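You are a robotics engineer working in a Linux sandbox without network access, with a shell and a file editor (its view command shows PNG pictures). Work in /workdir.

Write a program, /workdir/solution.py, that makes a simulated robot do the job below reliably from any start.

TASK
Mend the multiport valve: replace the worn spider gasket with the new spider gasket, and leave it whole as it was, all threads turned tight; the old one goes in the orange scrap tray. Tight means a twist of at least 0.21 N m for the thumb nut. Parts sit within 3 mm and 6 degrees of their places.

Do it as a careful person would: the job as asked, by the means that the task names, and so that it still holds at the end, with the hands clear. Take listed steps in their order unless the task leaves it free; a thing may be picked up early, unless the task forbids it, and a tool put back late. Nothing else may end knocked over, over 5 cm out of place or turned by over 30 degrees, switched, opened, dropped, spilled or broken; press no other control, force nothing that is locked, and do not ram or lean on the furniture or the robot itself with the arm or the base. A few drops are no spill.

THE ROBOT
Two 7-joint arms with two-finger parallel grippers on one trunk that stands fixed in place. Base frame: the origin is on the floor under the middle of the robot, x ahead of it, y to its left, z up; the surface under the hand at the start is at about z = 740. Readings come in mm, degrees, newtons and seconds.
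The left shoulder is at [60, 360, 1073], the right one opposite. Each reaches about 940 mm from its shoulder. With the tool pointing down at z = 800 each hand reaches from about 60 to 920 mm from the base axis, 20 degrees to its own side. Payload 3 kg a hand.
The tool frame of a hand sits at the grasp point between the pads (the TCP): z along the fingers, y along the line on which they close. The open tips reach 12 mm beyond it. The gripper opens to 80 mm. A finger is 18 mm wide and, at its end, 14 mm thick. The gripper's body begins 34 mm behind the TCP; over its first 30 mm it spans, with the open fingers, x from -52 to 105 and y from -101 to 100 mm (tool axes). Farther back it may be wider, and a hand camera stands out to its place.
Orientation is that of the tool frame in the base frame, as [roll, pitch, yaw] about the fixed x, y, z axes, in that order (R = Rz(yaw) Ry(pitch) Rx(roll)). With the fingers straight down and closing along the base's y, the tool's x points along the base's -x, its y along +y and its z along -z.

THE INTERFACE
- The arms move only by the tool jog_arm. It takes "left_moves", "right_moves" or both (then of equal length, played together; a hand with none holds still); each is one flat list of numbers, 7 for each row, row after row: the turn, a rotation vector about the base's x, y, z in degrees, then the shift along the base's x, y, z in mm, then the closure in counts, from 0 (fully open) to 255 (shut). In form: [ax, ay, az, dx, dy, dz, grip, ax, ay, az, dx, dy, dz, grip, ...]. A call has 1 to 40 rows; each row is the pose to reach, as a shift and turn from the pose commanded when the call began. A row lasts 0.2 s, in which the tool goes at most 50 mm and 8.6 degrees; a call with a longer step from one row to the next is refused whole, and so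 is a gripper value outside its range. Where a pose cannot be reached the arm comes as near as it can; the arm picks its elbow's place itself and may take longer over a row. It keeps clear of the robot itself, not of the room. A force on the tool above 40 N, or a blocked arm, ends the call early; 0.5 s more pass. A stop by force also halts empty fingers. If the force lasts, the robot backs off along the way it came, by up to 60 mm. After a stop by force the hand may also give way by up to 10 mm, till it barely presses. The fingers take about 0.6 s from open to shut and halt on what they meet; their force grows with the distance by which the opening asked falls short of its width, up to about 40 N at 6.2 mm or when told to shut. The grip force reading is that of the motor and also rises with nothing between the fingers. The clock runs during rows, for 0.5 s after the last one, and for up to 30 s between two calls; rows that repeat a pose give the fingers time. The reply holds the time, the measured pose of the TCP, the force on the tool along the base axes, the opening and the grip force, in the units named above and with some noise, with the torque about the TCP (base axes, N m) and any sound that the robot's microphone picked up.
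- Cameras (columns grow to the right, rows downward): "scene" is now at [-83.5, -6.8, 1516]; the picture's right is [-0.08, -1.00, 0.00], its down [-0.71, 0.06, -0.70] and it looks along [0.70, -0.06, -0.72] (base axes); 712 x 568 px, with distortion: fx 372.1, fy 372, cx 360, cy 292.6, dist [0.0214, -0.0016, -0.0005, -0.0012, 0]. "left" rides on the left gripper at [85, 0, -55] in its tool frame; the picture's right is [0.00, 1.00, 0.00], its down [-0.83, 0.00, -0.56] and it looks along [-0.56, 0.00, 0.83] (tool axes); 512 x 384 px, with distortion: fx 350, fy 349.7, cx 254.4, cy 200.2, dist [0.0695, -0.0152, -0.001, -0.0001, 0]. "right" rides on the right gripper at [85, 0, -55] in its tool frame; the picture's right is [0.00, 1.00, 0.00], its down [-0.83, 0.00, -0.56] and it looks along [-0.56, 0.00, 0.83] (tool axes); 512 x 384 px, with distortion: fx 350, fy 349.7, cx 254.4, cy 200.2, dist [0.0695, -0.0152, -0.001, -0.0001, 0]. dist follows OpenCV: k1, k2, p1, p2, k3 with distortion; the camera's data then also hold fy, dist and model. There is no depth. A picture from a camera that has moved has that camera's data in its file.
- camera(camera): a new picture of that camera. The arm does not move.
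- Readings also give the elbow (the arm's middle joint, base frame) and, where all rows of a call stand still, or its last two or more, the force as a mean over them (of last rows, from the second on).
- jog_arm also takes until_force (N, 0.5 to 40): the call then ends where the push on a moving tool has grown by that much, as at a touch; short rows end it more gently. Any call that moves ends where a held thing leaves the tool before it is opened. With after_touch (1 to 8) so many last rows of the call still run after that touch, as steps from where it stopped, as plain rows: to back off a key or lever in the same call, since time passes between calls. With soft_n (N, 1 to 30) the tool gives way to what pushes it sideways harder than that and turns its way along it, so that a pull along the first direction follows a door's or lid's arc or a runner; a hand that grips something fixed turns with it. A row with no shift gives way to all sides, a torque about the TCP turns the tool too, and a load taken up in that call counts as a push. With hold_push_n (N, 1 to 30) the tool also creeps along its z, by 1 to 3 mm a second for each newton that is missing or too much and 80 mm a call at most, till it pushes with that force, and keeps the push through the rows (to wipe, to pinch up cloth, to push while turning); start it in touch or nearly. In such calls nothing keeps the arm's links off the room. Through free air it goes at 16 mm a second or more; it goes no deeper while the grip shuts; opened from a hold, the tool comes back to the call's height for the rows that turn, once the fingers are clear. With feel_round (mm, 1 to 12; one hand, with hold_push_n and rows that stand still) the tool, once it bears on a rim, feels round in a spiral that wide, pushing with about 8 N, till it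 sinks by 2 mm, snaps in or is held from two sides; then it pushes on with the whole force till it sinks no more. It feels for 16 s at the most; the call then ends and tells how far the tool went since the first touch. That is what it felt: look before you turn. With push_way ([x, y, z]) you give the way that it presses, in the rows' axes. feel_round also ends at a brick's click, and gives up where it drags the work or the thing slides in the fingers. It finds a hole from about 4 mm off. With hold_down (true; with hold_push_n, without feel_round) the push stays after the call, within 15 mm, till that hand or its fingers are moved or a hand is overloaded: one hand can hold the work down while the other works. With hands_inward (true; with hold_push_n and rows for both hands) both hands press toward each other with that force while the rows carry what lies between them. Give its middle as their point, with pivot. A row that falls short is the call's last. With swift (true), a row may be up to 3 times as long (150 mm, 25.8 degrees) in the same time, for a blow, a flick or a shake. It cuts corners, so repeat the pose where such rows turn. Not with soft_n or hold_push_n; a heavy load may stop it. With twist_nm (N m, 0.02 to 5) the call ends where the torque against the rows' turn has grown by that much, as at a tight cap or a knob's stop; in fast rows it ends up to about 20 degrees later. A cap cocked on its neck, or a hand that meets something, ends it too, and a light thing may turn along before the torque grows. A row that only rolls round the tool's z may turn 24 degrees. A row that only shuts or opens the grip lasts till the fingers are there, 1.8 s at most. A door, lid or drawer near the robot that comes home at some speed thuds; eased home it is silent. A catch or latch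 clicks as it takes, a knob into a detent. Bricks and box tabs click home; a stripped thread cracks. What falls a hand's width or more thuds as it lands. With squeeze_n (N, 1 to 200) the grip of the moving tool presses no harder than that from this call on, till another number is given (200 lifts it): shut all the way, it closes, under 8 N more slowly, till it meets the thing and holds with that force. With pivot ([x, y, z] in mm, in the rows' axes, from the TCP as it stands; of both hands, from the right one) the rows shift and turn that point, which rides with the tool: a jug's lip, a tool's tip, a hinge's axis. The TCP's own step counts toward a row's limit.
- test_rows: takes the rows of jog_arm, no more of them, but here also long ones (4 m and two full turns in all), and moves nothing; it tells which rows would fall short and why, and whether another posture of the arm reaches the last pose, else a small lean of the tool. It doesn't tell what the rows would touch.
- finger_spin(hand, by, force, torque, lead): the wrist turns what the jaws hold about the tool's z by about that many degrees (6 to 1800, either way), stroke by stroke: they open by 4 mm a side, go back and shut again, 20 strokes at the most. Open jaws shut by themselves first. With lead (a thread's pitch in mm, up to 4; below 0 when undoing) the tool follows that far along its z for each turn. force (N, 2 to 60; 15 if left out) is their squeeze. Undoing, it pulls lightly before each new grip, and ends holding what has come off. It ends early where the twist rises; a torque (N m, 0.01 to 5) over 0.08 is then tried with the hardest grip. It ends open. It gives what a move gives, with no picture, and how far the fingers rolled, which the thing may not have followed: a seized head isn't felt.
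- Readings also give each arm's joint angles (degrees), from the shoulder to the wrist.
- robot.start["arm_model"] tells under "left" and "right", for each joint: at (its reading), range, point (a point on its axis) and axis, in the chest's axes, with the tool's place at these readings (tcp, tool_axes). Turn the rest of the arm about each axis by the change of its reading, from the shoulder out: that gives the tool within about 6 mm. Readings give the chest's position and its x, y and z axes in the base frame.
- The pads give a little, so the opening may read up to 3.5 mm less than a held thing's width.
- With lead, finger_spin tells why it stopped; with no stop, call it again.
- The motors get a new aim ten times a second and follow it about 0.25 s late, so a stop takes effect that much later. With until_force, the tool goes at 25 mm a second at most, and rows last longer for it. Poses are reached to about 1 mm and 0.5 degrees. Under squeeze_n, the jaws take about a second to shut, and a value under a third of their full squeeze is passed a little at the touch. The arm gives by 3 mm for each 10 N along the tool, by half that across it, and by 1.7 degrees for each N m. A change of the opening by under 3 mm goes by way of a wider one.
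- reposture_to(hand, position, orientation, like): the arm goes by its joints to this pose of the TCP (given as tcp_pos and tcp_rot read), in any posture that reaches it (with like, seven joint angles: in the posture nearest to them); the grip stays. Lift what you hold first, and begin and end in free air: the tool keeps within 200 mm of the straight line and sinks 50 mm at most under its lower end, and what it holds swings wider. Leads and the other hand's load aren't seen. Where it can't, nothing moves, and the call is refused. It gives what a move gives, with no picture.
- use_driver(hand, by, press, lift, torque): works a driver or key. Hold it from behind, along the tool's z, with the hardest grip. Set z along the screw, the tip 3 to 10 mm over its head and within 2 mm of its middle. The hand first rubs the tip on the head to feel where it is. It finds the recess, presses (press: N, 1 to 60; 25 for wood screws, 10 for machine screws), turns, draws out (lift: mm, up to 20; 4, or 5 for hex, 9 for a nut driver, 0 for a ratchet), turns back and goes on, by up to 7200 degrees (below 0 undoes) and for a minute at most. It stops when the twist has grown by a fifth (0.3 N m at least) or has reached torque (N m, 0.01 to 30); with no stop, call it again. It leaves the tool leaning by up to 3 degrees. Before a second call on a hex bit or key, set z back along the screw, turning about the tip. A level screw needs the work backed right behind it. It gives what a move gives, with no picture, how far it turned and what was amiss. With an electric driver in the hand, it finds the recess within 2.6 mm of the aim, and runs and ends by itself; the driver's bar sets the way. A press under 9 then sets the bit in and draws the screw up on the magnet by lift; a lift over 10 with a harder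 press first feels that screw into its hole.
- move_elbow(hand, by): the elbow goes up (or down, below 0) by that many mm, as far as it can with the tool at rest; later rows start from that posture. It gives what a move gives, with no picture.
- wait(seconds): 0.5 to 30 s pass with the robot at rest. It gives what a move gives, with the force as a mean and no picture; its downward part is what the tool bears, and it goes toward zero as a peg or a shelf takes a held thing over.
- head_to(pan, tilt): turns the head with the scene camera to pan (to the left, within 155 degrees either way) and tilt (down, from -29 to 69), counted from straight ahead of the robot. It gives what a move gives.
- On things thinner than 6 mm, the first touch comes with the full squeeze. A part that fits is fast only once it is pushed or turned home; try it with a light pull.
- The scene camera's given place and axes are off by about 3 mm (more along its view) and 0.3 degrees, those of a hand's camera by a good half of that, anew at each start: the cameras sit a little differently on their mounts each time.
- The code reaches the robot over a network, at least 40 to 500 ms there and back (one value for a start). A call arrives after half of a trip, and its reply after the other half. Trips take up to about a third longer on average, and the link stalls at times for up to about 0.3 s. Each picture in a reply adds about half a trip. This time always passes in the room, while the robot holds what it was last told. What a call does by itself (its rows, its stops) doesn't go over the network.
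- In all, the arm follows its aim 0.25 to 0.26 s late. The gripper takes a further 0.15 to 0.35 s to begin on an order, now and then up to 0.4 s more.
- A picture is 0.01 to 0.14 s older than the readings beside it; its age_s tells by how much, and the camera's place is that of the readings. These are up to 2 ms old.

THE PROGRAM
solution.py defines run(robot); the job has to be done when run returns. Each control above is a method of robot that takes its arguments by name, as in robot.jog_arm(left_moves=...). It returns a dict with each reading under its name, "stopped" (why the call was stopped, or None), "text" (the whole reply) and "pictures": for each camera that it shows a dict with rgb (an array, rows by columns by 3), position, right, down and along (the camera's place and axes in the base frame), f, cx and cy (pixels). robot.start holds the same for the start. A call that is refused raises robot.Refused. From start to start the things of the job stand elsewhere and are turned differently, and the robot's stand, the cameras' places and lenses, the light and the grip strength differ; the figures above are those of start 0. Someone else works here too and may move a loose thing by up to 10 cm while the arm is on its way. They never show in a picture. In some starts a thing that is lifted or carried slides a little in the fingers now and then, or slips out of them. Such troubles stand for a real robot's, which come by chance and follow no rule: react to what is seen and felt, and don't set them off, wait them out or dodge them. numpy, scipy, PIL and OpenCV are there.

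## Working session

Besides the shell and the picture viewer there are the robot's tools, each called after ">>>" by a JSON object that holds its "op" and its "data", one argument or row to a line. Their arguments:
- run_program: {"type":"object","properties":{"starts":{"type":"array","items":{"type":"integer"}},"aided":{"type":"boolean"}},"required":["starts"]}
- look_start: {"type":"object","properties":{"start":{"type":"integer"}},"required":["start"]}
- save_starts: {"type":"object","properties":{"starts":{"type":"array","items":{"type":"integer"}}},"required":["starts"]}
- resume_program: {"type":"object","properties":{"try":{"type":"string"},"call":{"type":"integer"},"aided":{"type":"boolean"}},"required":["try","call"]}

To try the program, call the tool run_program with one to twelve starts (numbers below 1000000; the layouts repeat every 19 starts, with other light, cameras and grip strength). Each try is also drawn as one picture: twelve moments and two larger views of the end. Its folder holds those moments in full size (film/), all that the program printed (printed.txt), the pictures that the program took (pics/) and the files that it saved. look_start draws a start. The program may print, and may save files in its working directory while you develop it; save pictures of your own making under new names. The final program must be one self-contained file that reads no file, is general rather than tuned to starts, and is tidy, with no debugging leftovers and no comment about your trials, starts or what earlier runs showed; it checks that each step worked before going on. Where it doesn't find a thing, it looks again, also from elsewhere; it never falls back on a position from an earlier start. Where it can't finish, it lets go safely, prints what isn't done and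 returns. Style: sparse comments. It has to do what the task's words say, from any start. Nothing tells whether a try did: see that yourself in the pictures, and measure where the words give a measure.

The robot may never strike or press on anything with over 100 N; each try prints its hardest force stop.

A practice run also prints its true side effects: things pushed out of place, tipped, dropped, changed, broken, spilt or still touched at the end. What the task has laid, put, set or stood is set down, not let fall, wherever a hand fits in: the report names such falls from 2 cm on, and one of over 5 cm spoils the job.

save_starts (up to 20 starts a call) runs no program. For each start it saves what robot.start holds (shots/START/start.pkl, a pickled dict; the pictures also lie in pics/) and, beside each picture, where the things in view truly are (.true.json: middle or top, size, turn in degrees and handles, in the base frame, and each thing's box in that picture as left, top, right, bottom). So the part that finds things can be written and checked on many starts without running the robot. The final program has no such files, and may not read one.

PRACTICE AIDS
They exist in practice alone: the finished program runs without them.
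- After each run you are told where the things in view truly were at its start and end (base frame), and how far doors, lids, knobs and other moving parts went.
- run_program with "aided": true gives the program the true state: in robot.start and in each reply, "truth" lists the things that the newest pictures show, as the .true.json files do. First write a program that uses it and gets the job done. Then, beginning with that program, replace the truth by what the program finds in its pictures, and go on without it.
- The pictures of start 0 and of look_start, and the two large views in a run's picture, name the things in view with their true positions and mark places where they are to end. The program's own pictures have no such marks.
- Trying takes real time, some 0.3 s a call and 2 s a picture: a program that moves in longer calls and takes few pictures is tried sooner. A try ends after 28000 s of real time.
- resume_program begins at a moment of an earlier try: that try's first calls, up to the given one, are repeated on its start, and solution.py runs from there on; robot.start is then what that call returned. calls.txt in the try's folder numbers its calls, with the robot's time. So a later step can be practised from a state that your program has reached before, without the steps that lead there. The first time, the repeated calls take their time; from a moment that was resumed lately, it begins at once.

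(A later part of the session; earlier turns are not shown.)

```bash
cd /workdir && cat dev/build.sh && wc -l src/*.py && cat src/a_head.py src/b_vis.py
```

```text
#!/bin/bash
cd /workdir
if [ "$1" = final ]; then cat src/*.py > solution.py; else cat src/*.py dev/proxy.py dev/tail.py $1 > solution.py; fi
python3 -m py_compile solution.py && wc -l solution.py
   99 src/a_head.py
  265 src/b_vis.py
  200 src/c_parts.py
  151 src/d_arm.py
  687 src/e_job.py
 1402 total
"""Replace the spider gasket of a multiport valve.

Lengths are in mm and angles in degrees. A pose is a 4 x 4 matrix. A part's frame has its origin
on its axis at its foot; the valve's frame lies on the table with x toward the FILTER mark.
"""
import cv2
import numpy as np
from scipy.interpolate import RegularGridInterpolator
from scipy.ndimage import map_coordinates
from scipy.spatial.transform import Rotation

UP = np.array([0.0, 0.0, 1.0])


# ---------------------------------------------------------------- geometry

def polar(r, angle, z=0.0):
    a = np.radians(angle)
    return np.array([r * np.cos(a), r * np.sin(a), z])


def wrap(angle, period=360.0):
    return (angle + period / 2) % period - period / 2


def pose_at(p, yaw=0.0):
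    T = np.eye(4)
    T[:3, :3] = Rotation.from_euler('z', yaw, degrees=True).as_matrix()
    T[:3, 3] = p
    return T


def tool_at(p, yaw=0.0, lean=0.0):
    """Fingers down, closing across the heading yaw; lean tips them toward that heading."""
    T = pose_at(p)
    T[:3, :3] = Rotation.from_euler('ZY', [yaw, 180 - lean], degrees=True).as_matrix()
    return T


def nudge(v):
    T = pose_at(v[:3])
    T[:3, :3] = Rotation.from_rotvec(v[3:], degrees=True).as_matrix()
    return T


def inv(T):
    return np.linalg.inv(T)


def apply(T, P):
    return np.asarray(P, float) @ T[:3, :3].T + T[:3, 3]


def yaw_of(T):
    return np.degrees(np.arctan2(-T[0, 1], T[1, 1]))


def tilt_of(T):
    return np.degrees(np.arccos(np.clip(T[2, 2], -1, 1)))


def lean_of(tool):
    return np.degrees(np.arctan2(tool[:3, 2] @ polar(1, yaw_of(tool)), -tool[2, 2]))


def flat(v):
    return float(np.hypot(v[0], v[1]))


def apart(A, B):
    return flat(A[:3, 3] - B[:3, 3])


def raised(T, height):
    return pose_at(UP * height) @ T


def levelled(T, z):
    return pose_at((*T[:2, 3], z), yaw_of(T))


def turned(T, angles):
    return [T @ pose_at(0, angle) for angle in angles]


def placed(posts, T):
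    """Posts are upright cylinders (x, y, radius, top) that stand for a thing's bulk."""
    x, y, r, top = np.array(posts, float).reshape(-1, 4).T
    head, foot = apply(T, np.c_[x, y, top]), apply(T, np.c_[x, y, np.minimum(top, 0)])
    return np.c_[head[:, :2], r, np.maximum(head, foot)[:, 2] + r * flat(T[:3, 2])]


def beside(points, posts):
    return np.linalg.norm(points[:, None, :2] - posts[:, :2], axis=2) - posts[:, 2]


def clearance(points, posts):
    return np.maximum(beside(points, posts), points[:, None, 2] - posts[:, 3]).min()


# ---------------------------------------------------------------- outlines

class Wall:
    """An upright wall from z0 to z1 (None: that edge is left out); the cue is higher inside it."""

    def __init__(self, points, normals, z0, z1, cue):
        self.points, self.normals = (np.c_[np.asarray(v, float), np.zeros(len(v))] for v in (points, normals))
        self.along, self.z0, self.z1, self.cue = np.cross(UP, self.normals), z0, z1, cue

    def outline(self, eye):
        """Points on its silhouette, with the way along it and the way out."""
        faces = ((eye[:2] - self.points[:, :2]) * self.normals[:, :2]).sum(1) > 0
        rows = []
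        for z, outward in ((self.z0, -1), (self.z1, 1)):
            if z is not None:
                shown = faces != ((eye[2] - z) * outward > 0)
                rows.append(np.hstack([self.points + UP * z, self.along, self.normals + UP * outward / 20])[shown])
        return np.vstack(rows)


class Rod:
    """The two flanks of an upright cylinder."""

    def __init__(self, r, z0, z1, cue):
        self.r, self.z, self.cue = r, np.linspace(z0, z1, 10), cue

    def outline(self, eye):
        toward = np.degrees(np.arctan2(eye[1], eye[0]))
        aside = np.degrees(np.arccos(min(1.0, self.r / max(flat(eye), 1e-6))))
        N = np.repeat([polar(1, toward + s * aside) for s in (-1, 1)], len(self.z), 0)
        return np.hstack([N * self.r + np.outer(np.tile(self.z, 2), UP), np.tile(UP, (len(N), 1)), N])


class Under:
    """A shape that is partly hidden by a disc of radius r at height z."""

    def __init__(self, shape, r, z):
        self.shape, self.r, self.z, self.cue = shape, r, z, shape.cue

    def outline(self, eye):
        rows = self.shape.outline(eye)
        P = rows[:, :3]
        through = P + (eye - P) * (self.z - P[:, 2:]) / np.maximum(eye[2] - P[:, 2:], 1e-3)
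        return rows[np.linalg.norm(through[:, :2], axis=1) > self.r]


class Line:
    """A straight edge of a sheet."""

    def __init__(self, a, b, normal, cue):
        along = np.subtract(b, a) / np.linalg.norm(np.subtract(b, a))
        self.rows, self.cue = np.array([[*p, *along, *normal] for p in np.linspace(a, b, 40)]), cue

    def outline(self, eye):
        return self.rows


def arc(r, z0, z1, cue, centre=(0, 0, 0), span=(0, 360), inward=False, gap=3.0):
    count = max(2, int(np.radians(span[1] - span[0]) * r / gap))
    a = np.radians(span[0] + (np.arange(count) + 0.5) / count * (span[1] - span[0]))
    N = np.c_[np.cos(a), np.sin(a)]
    return Wall(N * r + centre[:2], -N if inward else N, z0, z1, cue)


def sides(corners, z0, z1, cue, turn=0.0, gap=3.0):
    """Straight walls through the corners, with the inside on their left."""
    corners = np.asarray(corners, float) @ pose_at(0, turn)[:2, :2].T
    points, normals = [], []
    for a, b in zip(corners, corners[1:]):
        length = flat(b - a)
        count = max(1, int(length / gap))
        points += [a + (b - a) * (i + 0.5) / count for i in range(count)]
        normals += [np.array([b[1] - a[1], a[0] - b[0]]) / length] * count
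    return Wall(points, normals, z0, z1, cue)


def bar(x0, x1, half, z0, z1, cue, turn=0.0, gap=3.0):
    return [sides([(x0, -half), (x1, -half)], z0, z1, cue, turn, gap),
            sides([(x1, half), (x0, half)], z0, z1, cue, turn, gap)]


def trace(model, pose, eye, project):
    """For each cue: the points of a model's outline, where they are projected to and the way out there."""
    eye = apply(inv(pose), eye)
    for cue in sorted({shape.cue for shape in model}):
        P, along, out = np.hsplit(np.vstack([shape.outline(eye) for shape in model if shape.cue == cue]), 3)
        uv, along, out = np.vsplit(project(apply(pose, np.vstack([P, P + along / 5, P + out / 5]))), 3)
        n = (along - uv)[:, ::-1] * (1, -1)
        n *= (np.sign(((out - uv) * n).sum(1)) / (np.linalg.norm(n, axis=1) + 1e-9))[:, None]
        yield cue, P, uv, n


# ---------------------------------------------------------------- pictures

def camera_pose(picture):
    T = pose_at(picture['position'])
    u, _, vt = np.linalg.svd(np.array([picture[k] for k in ('right', 'down', 'along')], float).T)
    T[:3, :3] = u @ vt
    return T


class View:
    """A picture. mount is the correction to its camera's place, shared by that camera's pictures."""

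    def __init__(self, picture, mount, tool=None, opening=80.0):
        self.rgb = cv2.GaussianBlur(np.asarray(picture['rgb'], np.float32), (0, 0), 0.7)
        self.given = camera_pose(picture)
        self.focal = np.array([picture['f'], picture.get('fy', picture['f'])], float)
        self.centre = np.array([picture['cx'], picture['cy']], float)
        self.dist = np.asarray(picture.get('dist', np.zeros(5)), float)
        self.mount, self.tool, self.cues = mount, tool, {}
        self.clear = np.zeros(self.rgb.shape[:2], np.uint8)
        self.clear[3:-3, 3:-3] = 1
        if tool is not None:
            for s in (-1, 1):
                finger = [(x, s * (opening / 2 + y), z) for x in (-10, 10)
                          for y, z in ((-1.5, 13), (15, 13), (15, -4), (-1.5, -30), (34, -30))]
                hull = cv2.convexHull(self.project(apply(tool, finger)).round().astype(np.int32))
                cv2.fillConvexPoly(self.clear, hull, 0)

    @property
    def camera(self):
        return self.given @ nudge(self.mount)

    def project(self, P, camera=None):
        q = apply(inv(self.camera if camera is None else camera), P)
        x, y = np.clip(q[..., :2] / np.maximum(q[..., 2:], 1.0), -1.6, 1.6).T
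        k1, k2, p1, p2, k3 = self.dist
        r2 = x * x + y * y
        k = 1 + r2 * (k1 + r2 * (k2 + r2 * k3))
        return np.stack([x * k + 2 * p1 * x * y + p2 * (r2 + 2 * x * x),
                         y * k + 2 * p2 * x * y + p1 * (r2 + 2 * y * y)]).T * self.focal + self.centre

    def cue(self, name):
        if name not in self.cues:
            r, g, b = np.moveaxis(self.rgb, 2, 0)
            total = r + g + b + 30
            self.cues[name] = {
                'red': lambda: (r - g) / total * 1.5,
                'blue': lambda: (b - np.maximum(r, g)) / total * 1.5,
                'azure': lambda: cv2.morphologyEx(self.cue('blue').clip(0.09), cv2.MORPH_OPEN, np.ones((5, 5))),
                'cool': lambda: (b - r) / total * 1.5,
                'warm': lambda: (r - b) / total * 1.5,
                'pale': lambda: np.sqrt(b / 255),
                'light': lambda: np.log(total) / 2,
            }[name]()
        return self.cues[name]

    def sample(self, image, uv):
        return map_coordinates(image, [uv[..., 1], uv[..., 0]], order=1, mode='nearest')

    def sees(self, uv):
        return map_coordinates(self.clear, [uv[..., 1], uv[..., 0]], order=0, mode='constant') > 0

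    def overhead(self, name, centre, half, cell):
        """The cue on the level plane through centre, and where it is seen; x runs along the rows."""
        ticks = np.arange(-int(half / cell), int(half / cell) + 1) * cell
        x, y = np.meshgrid(ticks, ticks)
        uv = self.project(np.c_[x.ravel(), y.ravel(), np.zeros(x.size)] + centre).reshape(x.shape + (2,))
        return self.sample(self.cue(name), uv).astype(np.float32), self.sees(uv)


def edges(view, model, pose, reach):
    """Model points, their normals in the picture and the edges found within reach pixels."""
    steps = np.arange(-reach - 1, reach + 1.01, 0.5)
    near = np.arange(-2.5, 2.51, 0.5)
    found = []
    for cue, P, uv, n in trace(model, pose, view.camera[:3, 3], view.project):
        seen = view.sees(uv + 3 * n) & view.sees(uv - 3 * n)
        P, uv, n, each = P[seen], uv[seen], n[seen], np.arange(seen.sum())
        line = uv[:, None] + steps[:, None] * n[:, None]
        profile = view.sample(view.cue(cue), line)
        drop = (profile[:, :-4] - profile[:, 4:]) * view.sees(line[:, 2:-2])
        i = np.argmax(drop * (1 - 0.5 * (steps[2:-2] / reach) ** 2), 1)
        strength = ((drop[each, i] - 0.025) / 0.04).clip(0, 1)
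        # The cue picks the edge; the plain colour step places it without bias.
        line = line[each, i + 2][:, None] + near[:, None] * n[:, None]
        colour = np.dstack([view.sample(view.rgb[..., k], line) for k in range(3)])
        level = (colour * (colour[:, :1] - colour[:, -1:])).sum(2)
        drop = level[:, :-2] - level[:, 2:]
        i = drop[:, 1:-1].argmax(1) + 1
        a, b, c = (drop[each, i + k] for k in (-1, 0, 1))
        rest = 0.25 * ((a - c) / np.minimum(a - 2 * b + c, -1e-6)).clip(-1, 1)
        found.append(np.c_[P, n, line[each, i + 1] + rest[:, None] * n, strength])
    return np.vstack(found)


def misses(view, pose, found):
    return ((view.project(apply(pose, found[:, :3])) - found[:, 5:7]) * found[:, 3:5]).sum(1)


def agreement(view, model, pose):
    """The share of a model's outline that a view bears out; little of it may be out of sight."""
    found = edges(view, model, pose, 2.5)
    whole = sum(len(P) for _, P, _, _ in trace(model, pose, view.camera[:3, 3], view.project))
    return np.sum((np.abs(misses(view, pose, found)) < 1.3) & (found[:, 7] > 0.5)) / max(len(found), 0.8 * whole)


def fit(views, model, pose, slack, frame=None, mounts=(), reaches=(10, 6, 4, 2.5, 2.5)):
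    """The pose that lays the model on the edges in the views, and the share of it that agrees.

    slack is the expected error along and about the axes of frame; mounts are refined as well.
    """
    frame = pose if frame is None else frame
    spread = np.concatenate([slack] + [[1.8, 1.8, 1.8, 0.18, 0.18, 0.18]] * len(mounts))
    x = np.concatenate([np.zeros(6)] + list(mounts))

    def moved(v):
        for i, mount in enumerate(mounts):
            mount[:] = v[6 * i + 6:6 * i + 12]
        return frame @ nudge(v[:6]) @ inv(frame) @ pose

    def errors(v):
        T = moved(v)
        return np.concatenate([misses(view, T, e) for view, e in zip(views, found)])

    for reach in reaches:
        found = [edges(view, model, moved(x), reach) for view in views]
        strength = np.concatenate([e[:, 7] for e in found])
        if len(strength) < 12:
            return moved(x), 0.0
        r = errors(x)
        J = np.array([errors(x + 1e-3 * d) - r for d in np.eye(len(x))]).T / 1e-3
        step = np.zeros(len(x))
        for scale in np.geomspace(reach / 2, max(0.6, reach / 5), 8):
            w = strength / (1 + ((r + J @ step) / scale) ** 2) ** 2
            step = -np.linalg.solve(J.T @ (J * w[:, None]) + np.diag(spread ** -2.0), J.T @ (w * r) + x / spread ** 2)
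        x = x + step
    return moved(x), float(np.mean((np.abs(errors(x)) < 1.3) & (strength > 0.5)))


def search(view, model, guesses, radius, cell=1.5, count=1):
    """Shifts the guesses, which lie at one place, on the level by up to radius; gives the best matches."""
    eye = view.camera[:3, 3]
    points = np.vstack([P for _, P, _, _ in trace(model, guesses[0], eye, view.project)])
    level = apply(guesses[0], points)[:, 2].mean()
    centre = np.array([*guesses[0][:2, 3], level])

    def on_level(P):
        return (eye + (P - eye) * ((level - eye[2]) / np.minimum(P[:, 2:] - eye[2], -1)) - centre)[:, :2] / cell

    size = int((np.linalg.norm(points[:, :2], axis=1).max() + 30) / cell)
    slopes = {}
    for cue in {shape.cue for shape in model}:
        image, seen = view.overhead(cue, centre, (int(radius / cell) + size + 0.5) * cell, cell)
        image = cv2.GaussianBlur(image, (0, 0), 1.0)
        g = np.dstack([cv2.Sobel(image, cv2.CV_32F, 1, 0), cv2.Sobel(image, cv2.CV_32F, 0, 1)]) / 8
        g *= (cv2.erode(seen.astype(np.uint8), np.ones((3, 3))) / (np.linalg.norm(g, axis=2) + 0.03))[..., None]
        slopes[cue] = g.astype(np.float32)
    best, which = -1.0, 0
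    for k, guess in enumerate(guesses):
        score, total = 0, 0
        for cue, _, at, n in trace(model, guess, eye, on_level):
            stamp = np.zeros((2 * size + 1, 2 * size + 1, 2), np.float32)
            np.add.at(stamp, tuple((at.round().astype(int) + size).clip(0, 2 * size).T[::-1]), -n)
            score, total = score + cv2.matchTemplate(slopes[cue], stamp, cv2.TM_CCORR), total + len(n)
        best, which = np.maximum(best, score / total), np.where(score / total > best, k, which)
    matches = []
    for _ in range(count):
        j, i = np.unravel_index(best.argmax(), best.shape)
        shift = (np.array([i, j]) - best.shape[0] // 2) * cell
        matches.append((pose_at([*shift, 0]) @ guesses[which[j, i]], float(best[j, i])))
        cv2.circle(best, (int(i), int(j)), int(20 / cell), -1, -1)
    return matches
```

```bash
cd /workdir && cat src/c_parts.py src/d_arm.py
```

```text
# ---------------------------------------------------------------- the parts' shapes

NUT_ANGLES = (0, 125, -125)
STUD_CIRCLE = 92.0
NUT_TOP = 130.0

VALVE = [arc(69.3, 109.6, 109.6, 'pale')]
VALVE += [arc(14.3, 116.7, 129.8, 'blue', polar(STUD_CIRCLE, a), gap=2) for a in NUT_ANGLES]

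HANDLE = (bar(-100, -16, 10.3, 7.5, 21.2, 'red') + bar(-8, 8, 13.9, 1, 23.8, 'red', gap=2)
          + [sides([(-103.6, 6), (-103.6, -6)], 2, 21.2, 'red', gap=1.5),
             sides([(14, -7.3), (31.8, 0), (14, 7.3)], 13.2, 23.8, 'red', gap=2)]
          + [arc(6, 1, 23.8, 'red', (7.9, s * 7.9), sorted((s * 20, s * 90)), gap=2) for s in (-1, 1)])
HANDLE_HELD = (bar(-70, -16, 10.1, 7.5, 21.2, 'red', gap=1.5)
               + [sides([(-12.8, -6), (-12.8, 6)], 23, 23, 'pale', gap=0.6)])

NUT = [arc(14.3, 20.7, 33.8, 'blue', gap=1.5), Rod(14.6, 21.5, 33, 'blue')]
NUT_WHOLE = [arc(14.3, 20.7, 33.8, 'azure', gap=1.5), Rod(14.6, 21.5, 33, 'azure')]
NUT_WHOLE += [Under(shank, 16, 20.7) for shank in (Rod(9, 0.5, 17, 'warm'), arc(8.8, 0, None, 'warm', gap=1.5))]
NUT_HELD = [arc(14.6, 20.7, None, 'blue', gap=1), Rod(9, 0.5, 11, 'warm'), arc(8.8, 0, None, 'warm', gap=0.7)]

COVER = [arc(69.3, 21.6, 21.6, 'pale')]
COVER += [wall for a in NUT_ANGLES for wall in bar(77, 99, 13, 0, 8, 'cool', a, gap=1.5)]
COVER += [sides([(104, -8), (104, 8)], 0, 8, 'cool', a, gap=1.5) for a in NUT_ANGLES]
COVER_HELD = COVER + [sides([(-52.2, 19.8), (-56.3, 19.8)], 21.6, 21.6, 'blue', gap=0.3),
                      sides([(-56.3, -20.2), (-52.2, -20.2)], 21.6, 21.6, 'blue', gap=0.3)]

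ROTOR = [arc(62.9, None, 11.8, 'pale', gap=2), arc(55.5, 14.4, 22.6, 'blue', span=(157, 203), gap=1.5),
         sides([(-47.4, -22.8), (-25.6, -11.9), (-25.6, 11.9), (-47.4, 22.8)], 14.4, 22.6, 'blue', gap=1.5)]


def spider(z0, z1, cue):
    walls = [arc(62.3, z0, z1, cue)]
    for a in range(0, 360, 72):
        walls += bar(16, 52, 3.2, z0, z1, cue, a)
        walls += [arc(55.1, z0, z1, cue, span=(a + 7, a + 65), inward=True),
                  arc(12.9, z0, z1, cue, span=(a + 20, a + 52))]
    return walls


GASKET, GASKET_FACE = spider(1, 7.1, 'cool'), spider(7.1, 7.1, 'light')

TRAY = [sides([(87, -72), (87, 72)], 2, 25, 'red', a, gap=5) for a in range(0, 360, 90)]

LEAFLET = [Line((0, -210, 2), (0, 210, 2), (-1, 0, 0), 'pale')]
LEAFLET += [Line((0, 210 * s, 2), (45, 210 * s, 125), (0, s, 0), 'pale') for s in (-1, 1)]

BODY_POSTS = [(0, 0, 66, 56)] + [(*polar(69.5, a)[:2], 5, 88) for a in range(0, 360, 9)]
BODY_POSTS += [(x, y, 42, 6) for x in (-67, 0, 67) for y in (-67, 0, 67)]
BODY_POSTS += [(*polar(90, a)[:2], 29, 64) for a in (-90, 0, 90)]
BODY_POSTS += [(*polar(STUD_CIRCLE, a)[:2], r, top) for a in NUT_ANGLES for r, top in ((16, 88), (5, 109))]
BOARD_POSTS = [(0, 0, 100, 0)]
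LEAFLET_POSTS = [(20 * k + 20, y, 25, 54 * k + 54) for k in range(5) for y in range(-210, 211, 30)]


# ---------------------------------------------------------------- the loose things

class Thing:
    """Something that can be seen, and that someone may move."""
    symmetry = 360
    slack = (4, 4, 0.5, 0.3, 0.3, 4)
    sure = 0.6

    def __init__(self, name):
        self.name, self.pose, self.fitted = name, None, False


class Tray(Thing):
    outline, symmetry, sure, floor = TRAY, 90, 0.4, 4
    posts = [(x, y, 12, 25) for x in range(-84, 85, 21) for y in range(-84, 85, 21) if 84 in (abs(x), abs(y))]
    posts += [(0, 0, 95, floor)]


class Part(Thing):
    """A part of the valve.

    grips are (place, yaw) on it; jaws is the opening to come with, width the one that it reads.
    level is the height of its seat, entry how far over that it first meets the valve.
    leeway is how far across, too high, tilted and turned it may lie at a place.
    slide is how it may shift in the fingers, in the tool's axes.
    tilts are those that it may have after a fall; askew is how far off its axis a hand may hold it.
    astray counts the tries that have failed at it.
    """
    leans, parked = (0, 12, 22), (0,)
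    leeway, slide = (2.5, 2.5, 5, 4), (3, 0.4, 3, 0.2, 3, 0.5)
    tilts, askew = (0, 25), 45
    round_grip, run, turn_step, plain = False, 0.0, 12, 0.45

    def __init__(self, name):
        super().__init__(name)
        self.arm = self.seat = self.goal = self.grip = None
        self.astray = 0
        self.size = sum(r * r for _, _, r, _ in self.posts)
        self.hull = np.array([polar(r, a) + (x, y, z) for x, y, r, top in self.posts
                              for a in range(0, 360, 30) for z in (0, top)])

    @property
    def top(self):
        return apply(self.pose, self.hull)[:, 2].max()

    def middle(self, pose):
        return apply(pose, self.hull.mean(0))

    def outline_at(self, pose):
        return self.outline

    def outline_held(self, pose):
        return self.outline_at(pose)

    def lies_at(self, goal):
        miss = inv(goal) @ self.pose
        errors = (flat(miss[:3, 3]), max(miss[2, 3], -miss[2, 3] - self.run), tilt_of(miss),
                  abs(wrap(yaw_of(miss), self.symmetry)))
        return bool(np.all(np.less(errors, self.leeway)))

    def holds(self):
        """Every grip that can hold it."""
        turns = range(0, 360, 30 if self.round_grip else 180)
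        return [T @ tool_at(self.grips[0][0], self.grips[0][1] + turn, lean)
                for T in turned(np.eye(4), range(0, 360, 360 if self.round_grip else self.symmetry))
                for turn in turns for lean in range(-self.askew, self.askew + 1, 15)]


class Handle(Part):
    outline, parked = HANDLE, (0, 45, -45, 90, -90)
    posts = [(x, 0, 14, 24) for x in range(-92, 21, 16)]
    grips, jaws, width = [((0, 0, 14.5), 0)], 45, 25.4
    level, entry = 137.2, 14

    def outline_held(self, pose):
        return HANDLE_HELD


class Nut(Part):
    """Its seat is on the end of the stud; turned is how far it is screwed down from there."""
    outline, symmetry, leans = NUT, 30, (0, -30)
    slack, slide = (4, 4, 0.3, 0.01, 0.01, 0.01), (3, 0.4, 3, 0.2, 3, 0.01)
    leeway, tilts, askew = (3.5, 3.5, 15, 16), (0, 82, 45, 180), 180
    posts = [(0, 0, 15, 34)]
    grips, jaws, width, round_grip = [((0, 0, 24), 0)], 41, 28.6, True
    level, entry = 103.0, 6
    pitch, run, thread, turn_step = 1.25, 7.0, 2200, 30
    turned = thread

    def outline_at(self, pose):
        return NUT_WHOLE

    def outline_held(self, pose):
        return NUT_HELD if lean_of(self.grip) > -15 else NUT_HELD[:1]


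class Cover(Part):
    outline, slide = COVER, (3, 0.4, 3, 0.2, 3, 3)
    posts = [(0, 0, 73, 22), (0, 0, 22, 47)] + [(*polar(90, a)[:2], 17, 8) for a in NUT_ANGLES]
    grips, jaws, width, round_grip = [((0, 0, 41), 0)], 62, 43.5, True
    level, entry = 88.0, 48

    def outline_held(self, pose):
        return COVER_HELD


class Rotor(Part):
    outline = ROTOR
    posts = [(0, 0, 62, 21), (0, 0, 14, 38), (0, 0, 9, 84)]
    grips, jaws, width, round_grip = [((0, 0, 79), 90), ((0, 0, 79), -90)], 34, 16.7, True
    level, entry = 67.0, 22


class Gasket(Part):
    outline, symmetry, slack, plain = GASKET, 72, (4, 4, 3, 3, 3, 4), 0.55
    posts = [(0, 0, 62, 7)]
    grips, jaws, width = [((32, 0, 12.5), 180)], 18, 6.0
    level, entry = 60.0, 28

    def outline_at(self, pose):
        return GASKET_FACE if pose[2, 3] > self.seat[2, 3] - 25 else GASKET


def fit_freely(views, part, pose):
    """The part's pose, which may be tilted, and the least agreement among the views."""
    model, frame = part.outline_at(pose), pose_at(part.middle(pose))
    pose, _ = fit(views, model, pose, (8, 8, 12, 10, 10, 8), frame, reaches=(10 * len(views), 8, 5, 3, 2.5, 2.5))
    return pose, min(agreement(view, model, pose) for view in views)


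def sightings(view, part, floor, top):
    """The poses, tilted or not, in which a view may show a part near floor and under top."""
    for tilt in part.tilts:
        headings = np.linspace(0, 360, max(1, round(18 * np.sin(np.radians(tilt)))), endpoint=False)
        turns = yaw_of(part.pose) + np.arange(-part.symmetry / 2, part.symmetry / 2, part.turn_step)
        turns = turns[np.abs(turns - yaw_of(part.pose)) < (40 if tilt else 181)]
        poses = [T for a in headings for T in turned(nudge([0, 0, 0, *polar(tilt, a)]), turns)]
        matches = []
        for level in np.arange(0, top - floor[2] + 14, 28) - apply(poses[0], part.hull)[:, 2].min():
            guesses = [pose_at(floor + UP * level) @ T for T in poses]
            matches += search(view, part.outline_at(guesses[0]), guesses, 200, 2.5, 4)
        matches.sort(key=lambda match: -match[1])
        yield from (fit_freely([view], part, guess) for guess, _ in matches[:12])


# ---------------------------------------------------------------- arms

HAND = np.array([(x, y, z) for y in np.linspace(-101, 101, 19) for x, z in ((-20, -34.5), (0, -34.5), (20, -34.5),
                                                                           (-32, -60), (32, -60))]
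                + [(x, y, z) for x, z in ((-53, -43), (-37, -43), (70, -47), (88, -47), (106, -47))
                   for y in (-14, 0, 14)])


def fingers(jaws):
    return np.array([(x, s * (jaws / 2 + y), z) for x in (-9, 9) for s in (-1, 1)
                     for y, z in ((0, 12), (14, 12), (16, -8), (30, -28))])


class Mishap(Exception):
    """A step has not worked."""


class Impasse(Exception):
    """Trying again would not help."""


class Arm:
    """One arm. It keeps the commanded place, yaw and lean; the yaw is not wrapped."""

    def __init__(self, robot, side):
        self.robot, self.side = robot, side
        self.sign = 1 if side == 'left' else -1
        self.shoulder = np.array([60.0, 360.0 * self.sign, 1073.0])
        self.mount = np.zeros(6)
        self.reply = robot.start
        self.jaws, self.load = 80.0, None
        self.eye = inv(self.tool) @ camera_pose(robot.start['pictures'][side])
        self.sync()

    def reading(self, name):
        return np.array(self.reply[f'{self.side}_{name}'], float)

    @property
    def tool(self):
        T = pose_at(self.reading('tcp_pos'))
        T[:3, :3] = Rotation.from_euler('xyz', self.reading('tcp_rot'), degrees=True).as_matrix()
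        return T

    @property
    def opening(self):
        return float(self.reading('grip_width'))

    @property
    def bulk(self):
        """Points on the hand and on its load, in the tool frame."""
        if self.load is None:
            return np.vstack([HAND, fingers(80), fingers(20)])
        return np.vstack([HAND, fingers(self.load.width), apply(inv(self.load.grip), self.load.hull)])

    def bearing(self, p):
        return np.degrees(np.arctan2(p[1] - self.shoulder[1], p[0] - self.shoulder[0]))

    def yaw_range(self, p):
        """The yaws that the wrist allows with the fingers down."""
        return self.bearing(p) + np.array([-195.0, 103.0] if self.sign > 0 else [-103.0, 195.0])

    def spare(self, T):
        """How much reach is left at a tool pose."""
        d = T[:3, 3] - self.shoulder
        along = d @ T[:3, 2]
        return 716 - np.hypot(np.sqrt(max(d @ d - along ** 2, 0)) - 88, along - 207)

    def aim(self, T):
        """A tool pose as place, yaw and lean."""
        middle = self.yaw_range(T[:3, 3]).mean()
        return T[:3, 3].copy(), middle + wrap(yaw_of(T) - middle), lean_of(T)

    def ease(self, T):
        """How far a tool pose is inside the arm's reach and the wrist's range, and how unhandy it is."""
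        p, yaw, lean = self.aim(T)
        low, high = self.yaw_range(p)
        handy = self.bearing(p) - (180 * self.sign if lean < -15 else 0)
        return min(self.spare(T) - 1.5, yaw - low, high - yaw), abs(yaw - handy) / 15

    def sync(self):
        self.p, yaw, self.lean = self.aim(self.tool)
        near = self.bearing(self.p) + self.sign * self.reading('joint angles')[6]
        self.yaw, self.turn = near + wrap(yaw - near), self.tool[:3, :3]

    def encode(self, rows):
        numbers, last = [], np.zeros(3)
        for p, yaw, lean, jaws in rows:
            v = Rotation.from_matrix(tool_at(0, yaw, lean)[:3, :3] @ self.turn.T).as_rotvec(degrees=True)
            other = v * (1 - 360 / max(np.linalg.norm(v), 1e-6))
            last = min(v, other, key=lambda u: np.linalg.norm(u - last))
            numbers += [*last, *(p - self.p), np.clip(255 * (1 - jaws / 80), 0, 255)]
        return {f'{self.side}_moves': [float(x) for x in numbers]}

    def play(self, rows, **options):
        """Runs rows of (place, yaw, lean, jaws); tells whether they ran without a stop."""
        for i in range(0, len(rows), 40):
            self.reply = self.robot.jog_arm(**self.encode(rows[i:i + 40]), **options)
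            p, self.yaw, self.lean, self.jaws = rows[i:i + 40][-1]
            self.p, self.turn = np.array(p, float), tool_at(0, self.yaw, self.lean)[:3, :3]
            stopped = bool(self.reply['stopped'])
            if stopped or 'out of reach' in self.reply['text'] or 'hold_push_n' in options:
                self.sync()
            if self.load and self.opening < 0.5 * self.load.width:
                raise Mishap(f'the {self.unload().name} has slipped out')
            if stopped:
                return False
        return True

    def unload(self):
        part, self.load = self.load, None
        part.pose = self.tool @ inv(part.grip)
        return part

    def leg(self, rows, p=None, yaw=None, lean=None, jaws=None, step=45.0, turn=8.0, rest=0):
        """rows, followed by a straight leg and some rows at rest."""
        start = rows[-1] if rows else (self.p, self.yaw, self.lean, self.jaws)
        end = [old if new is None else new for old, new in zip(start, (p, yaw, lean, jaws))]
        shift, swing, tip = np.asarray(end[0], float) - start[0], end[1] - start[1], end[2] - start[2]
        n = max(1, int(np.ceil(max(np.linalg.norm(shift) / step, np.hypot(swing, tip) / turn) - 1e-6)))
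        return rows + [(start[0] + shift * f, start[1] + swing * f, start[2] + tip * f, end[3])
                       for f in [(i + 1) / n for i in range(n)] + [1.0] * rest]

    def go(self, p=None, yaw=None, lean=None, jaws=None, step=45.0, turn=8.0, rest=0, **options):
        return self.play(self.leg([], p, yaw, lean, jaws, step, turn, rest), **options)

    def set_jaws(self, jaws):
        self.play(self.leg(self.leg([]), jaws=min(jaws, 80)))

    def reaches(self, way):
        rows = []
        for point in way:
            rows = self.leg(rows, point[:3], *point[3:], step=200, turn=30)
        return 'fall short' not in self.robot.test_rows(**self.encode(rows))['text']

    def settle(self, T):
        """Corrects the measured pose of the tool to T."""
        for _ in range(2):
            miss = inv(T) @ self.tool
            self.sync()
            if np.linalg.norm(miss[:3, 3]) < 0.7 and max(tilt_of(miss), abs(yaw_of(miss))) < 0.45:
                return
            self.go(*self.aim(T), step=15, rest=1)

    def snap(self):
        picture = self.robot.camera(camera=self.side)['pictures'][self.side]
        return View(picture, self.mount, camera_pose(picture) @ inv(self.eye), self.opening)

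    def viewpoint(self, target, distance, yaw, lean=0.0):
        return tool_at(target - apply(tool_at(0, yaw, lean) @ self.eye, UP * distance), yaw, lean)
```

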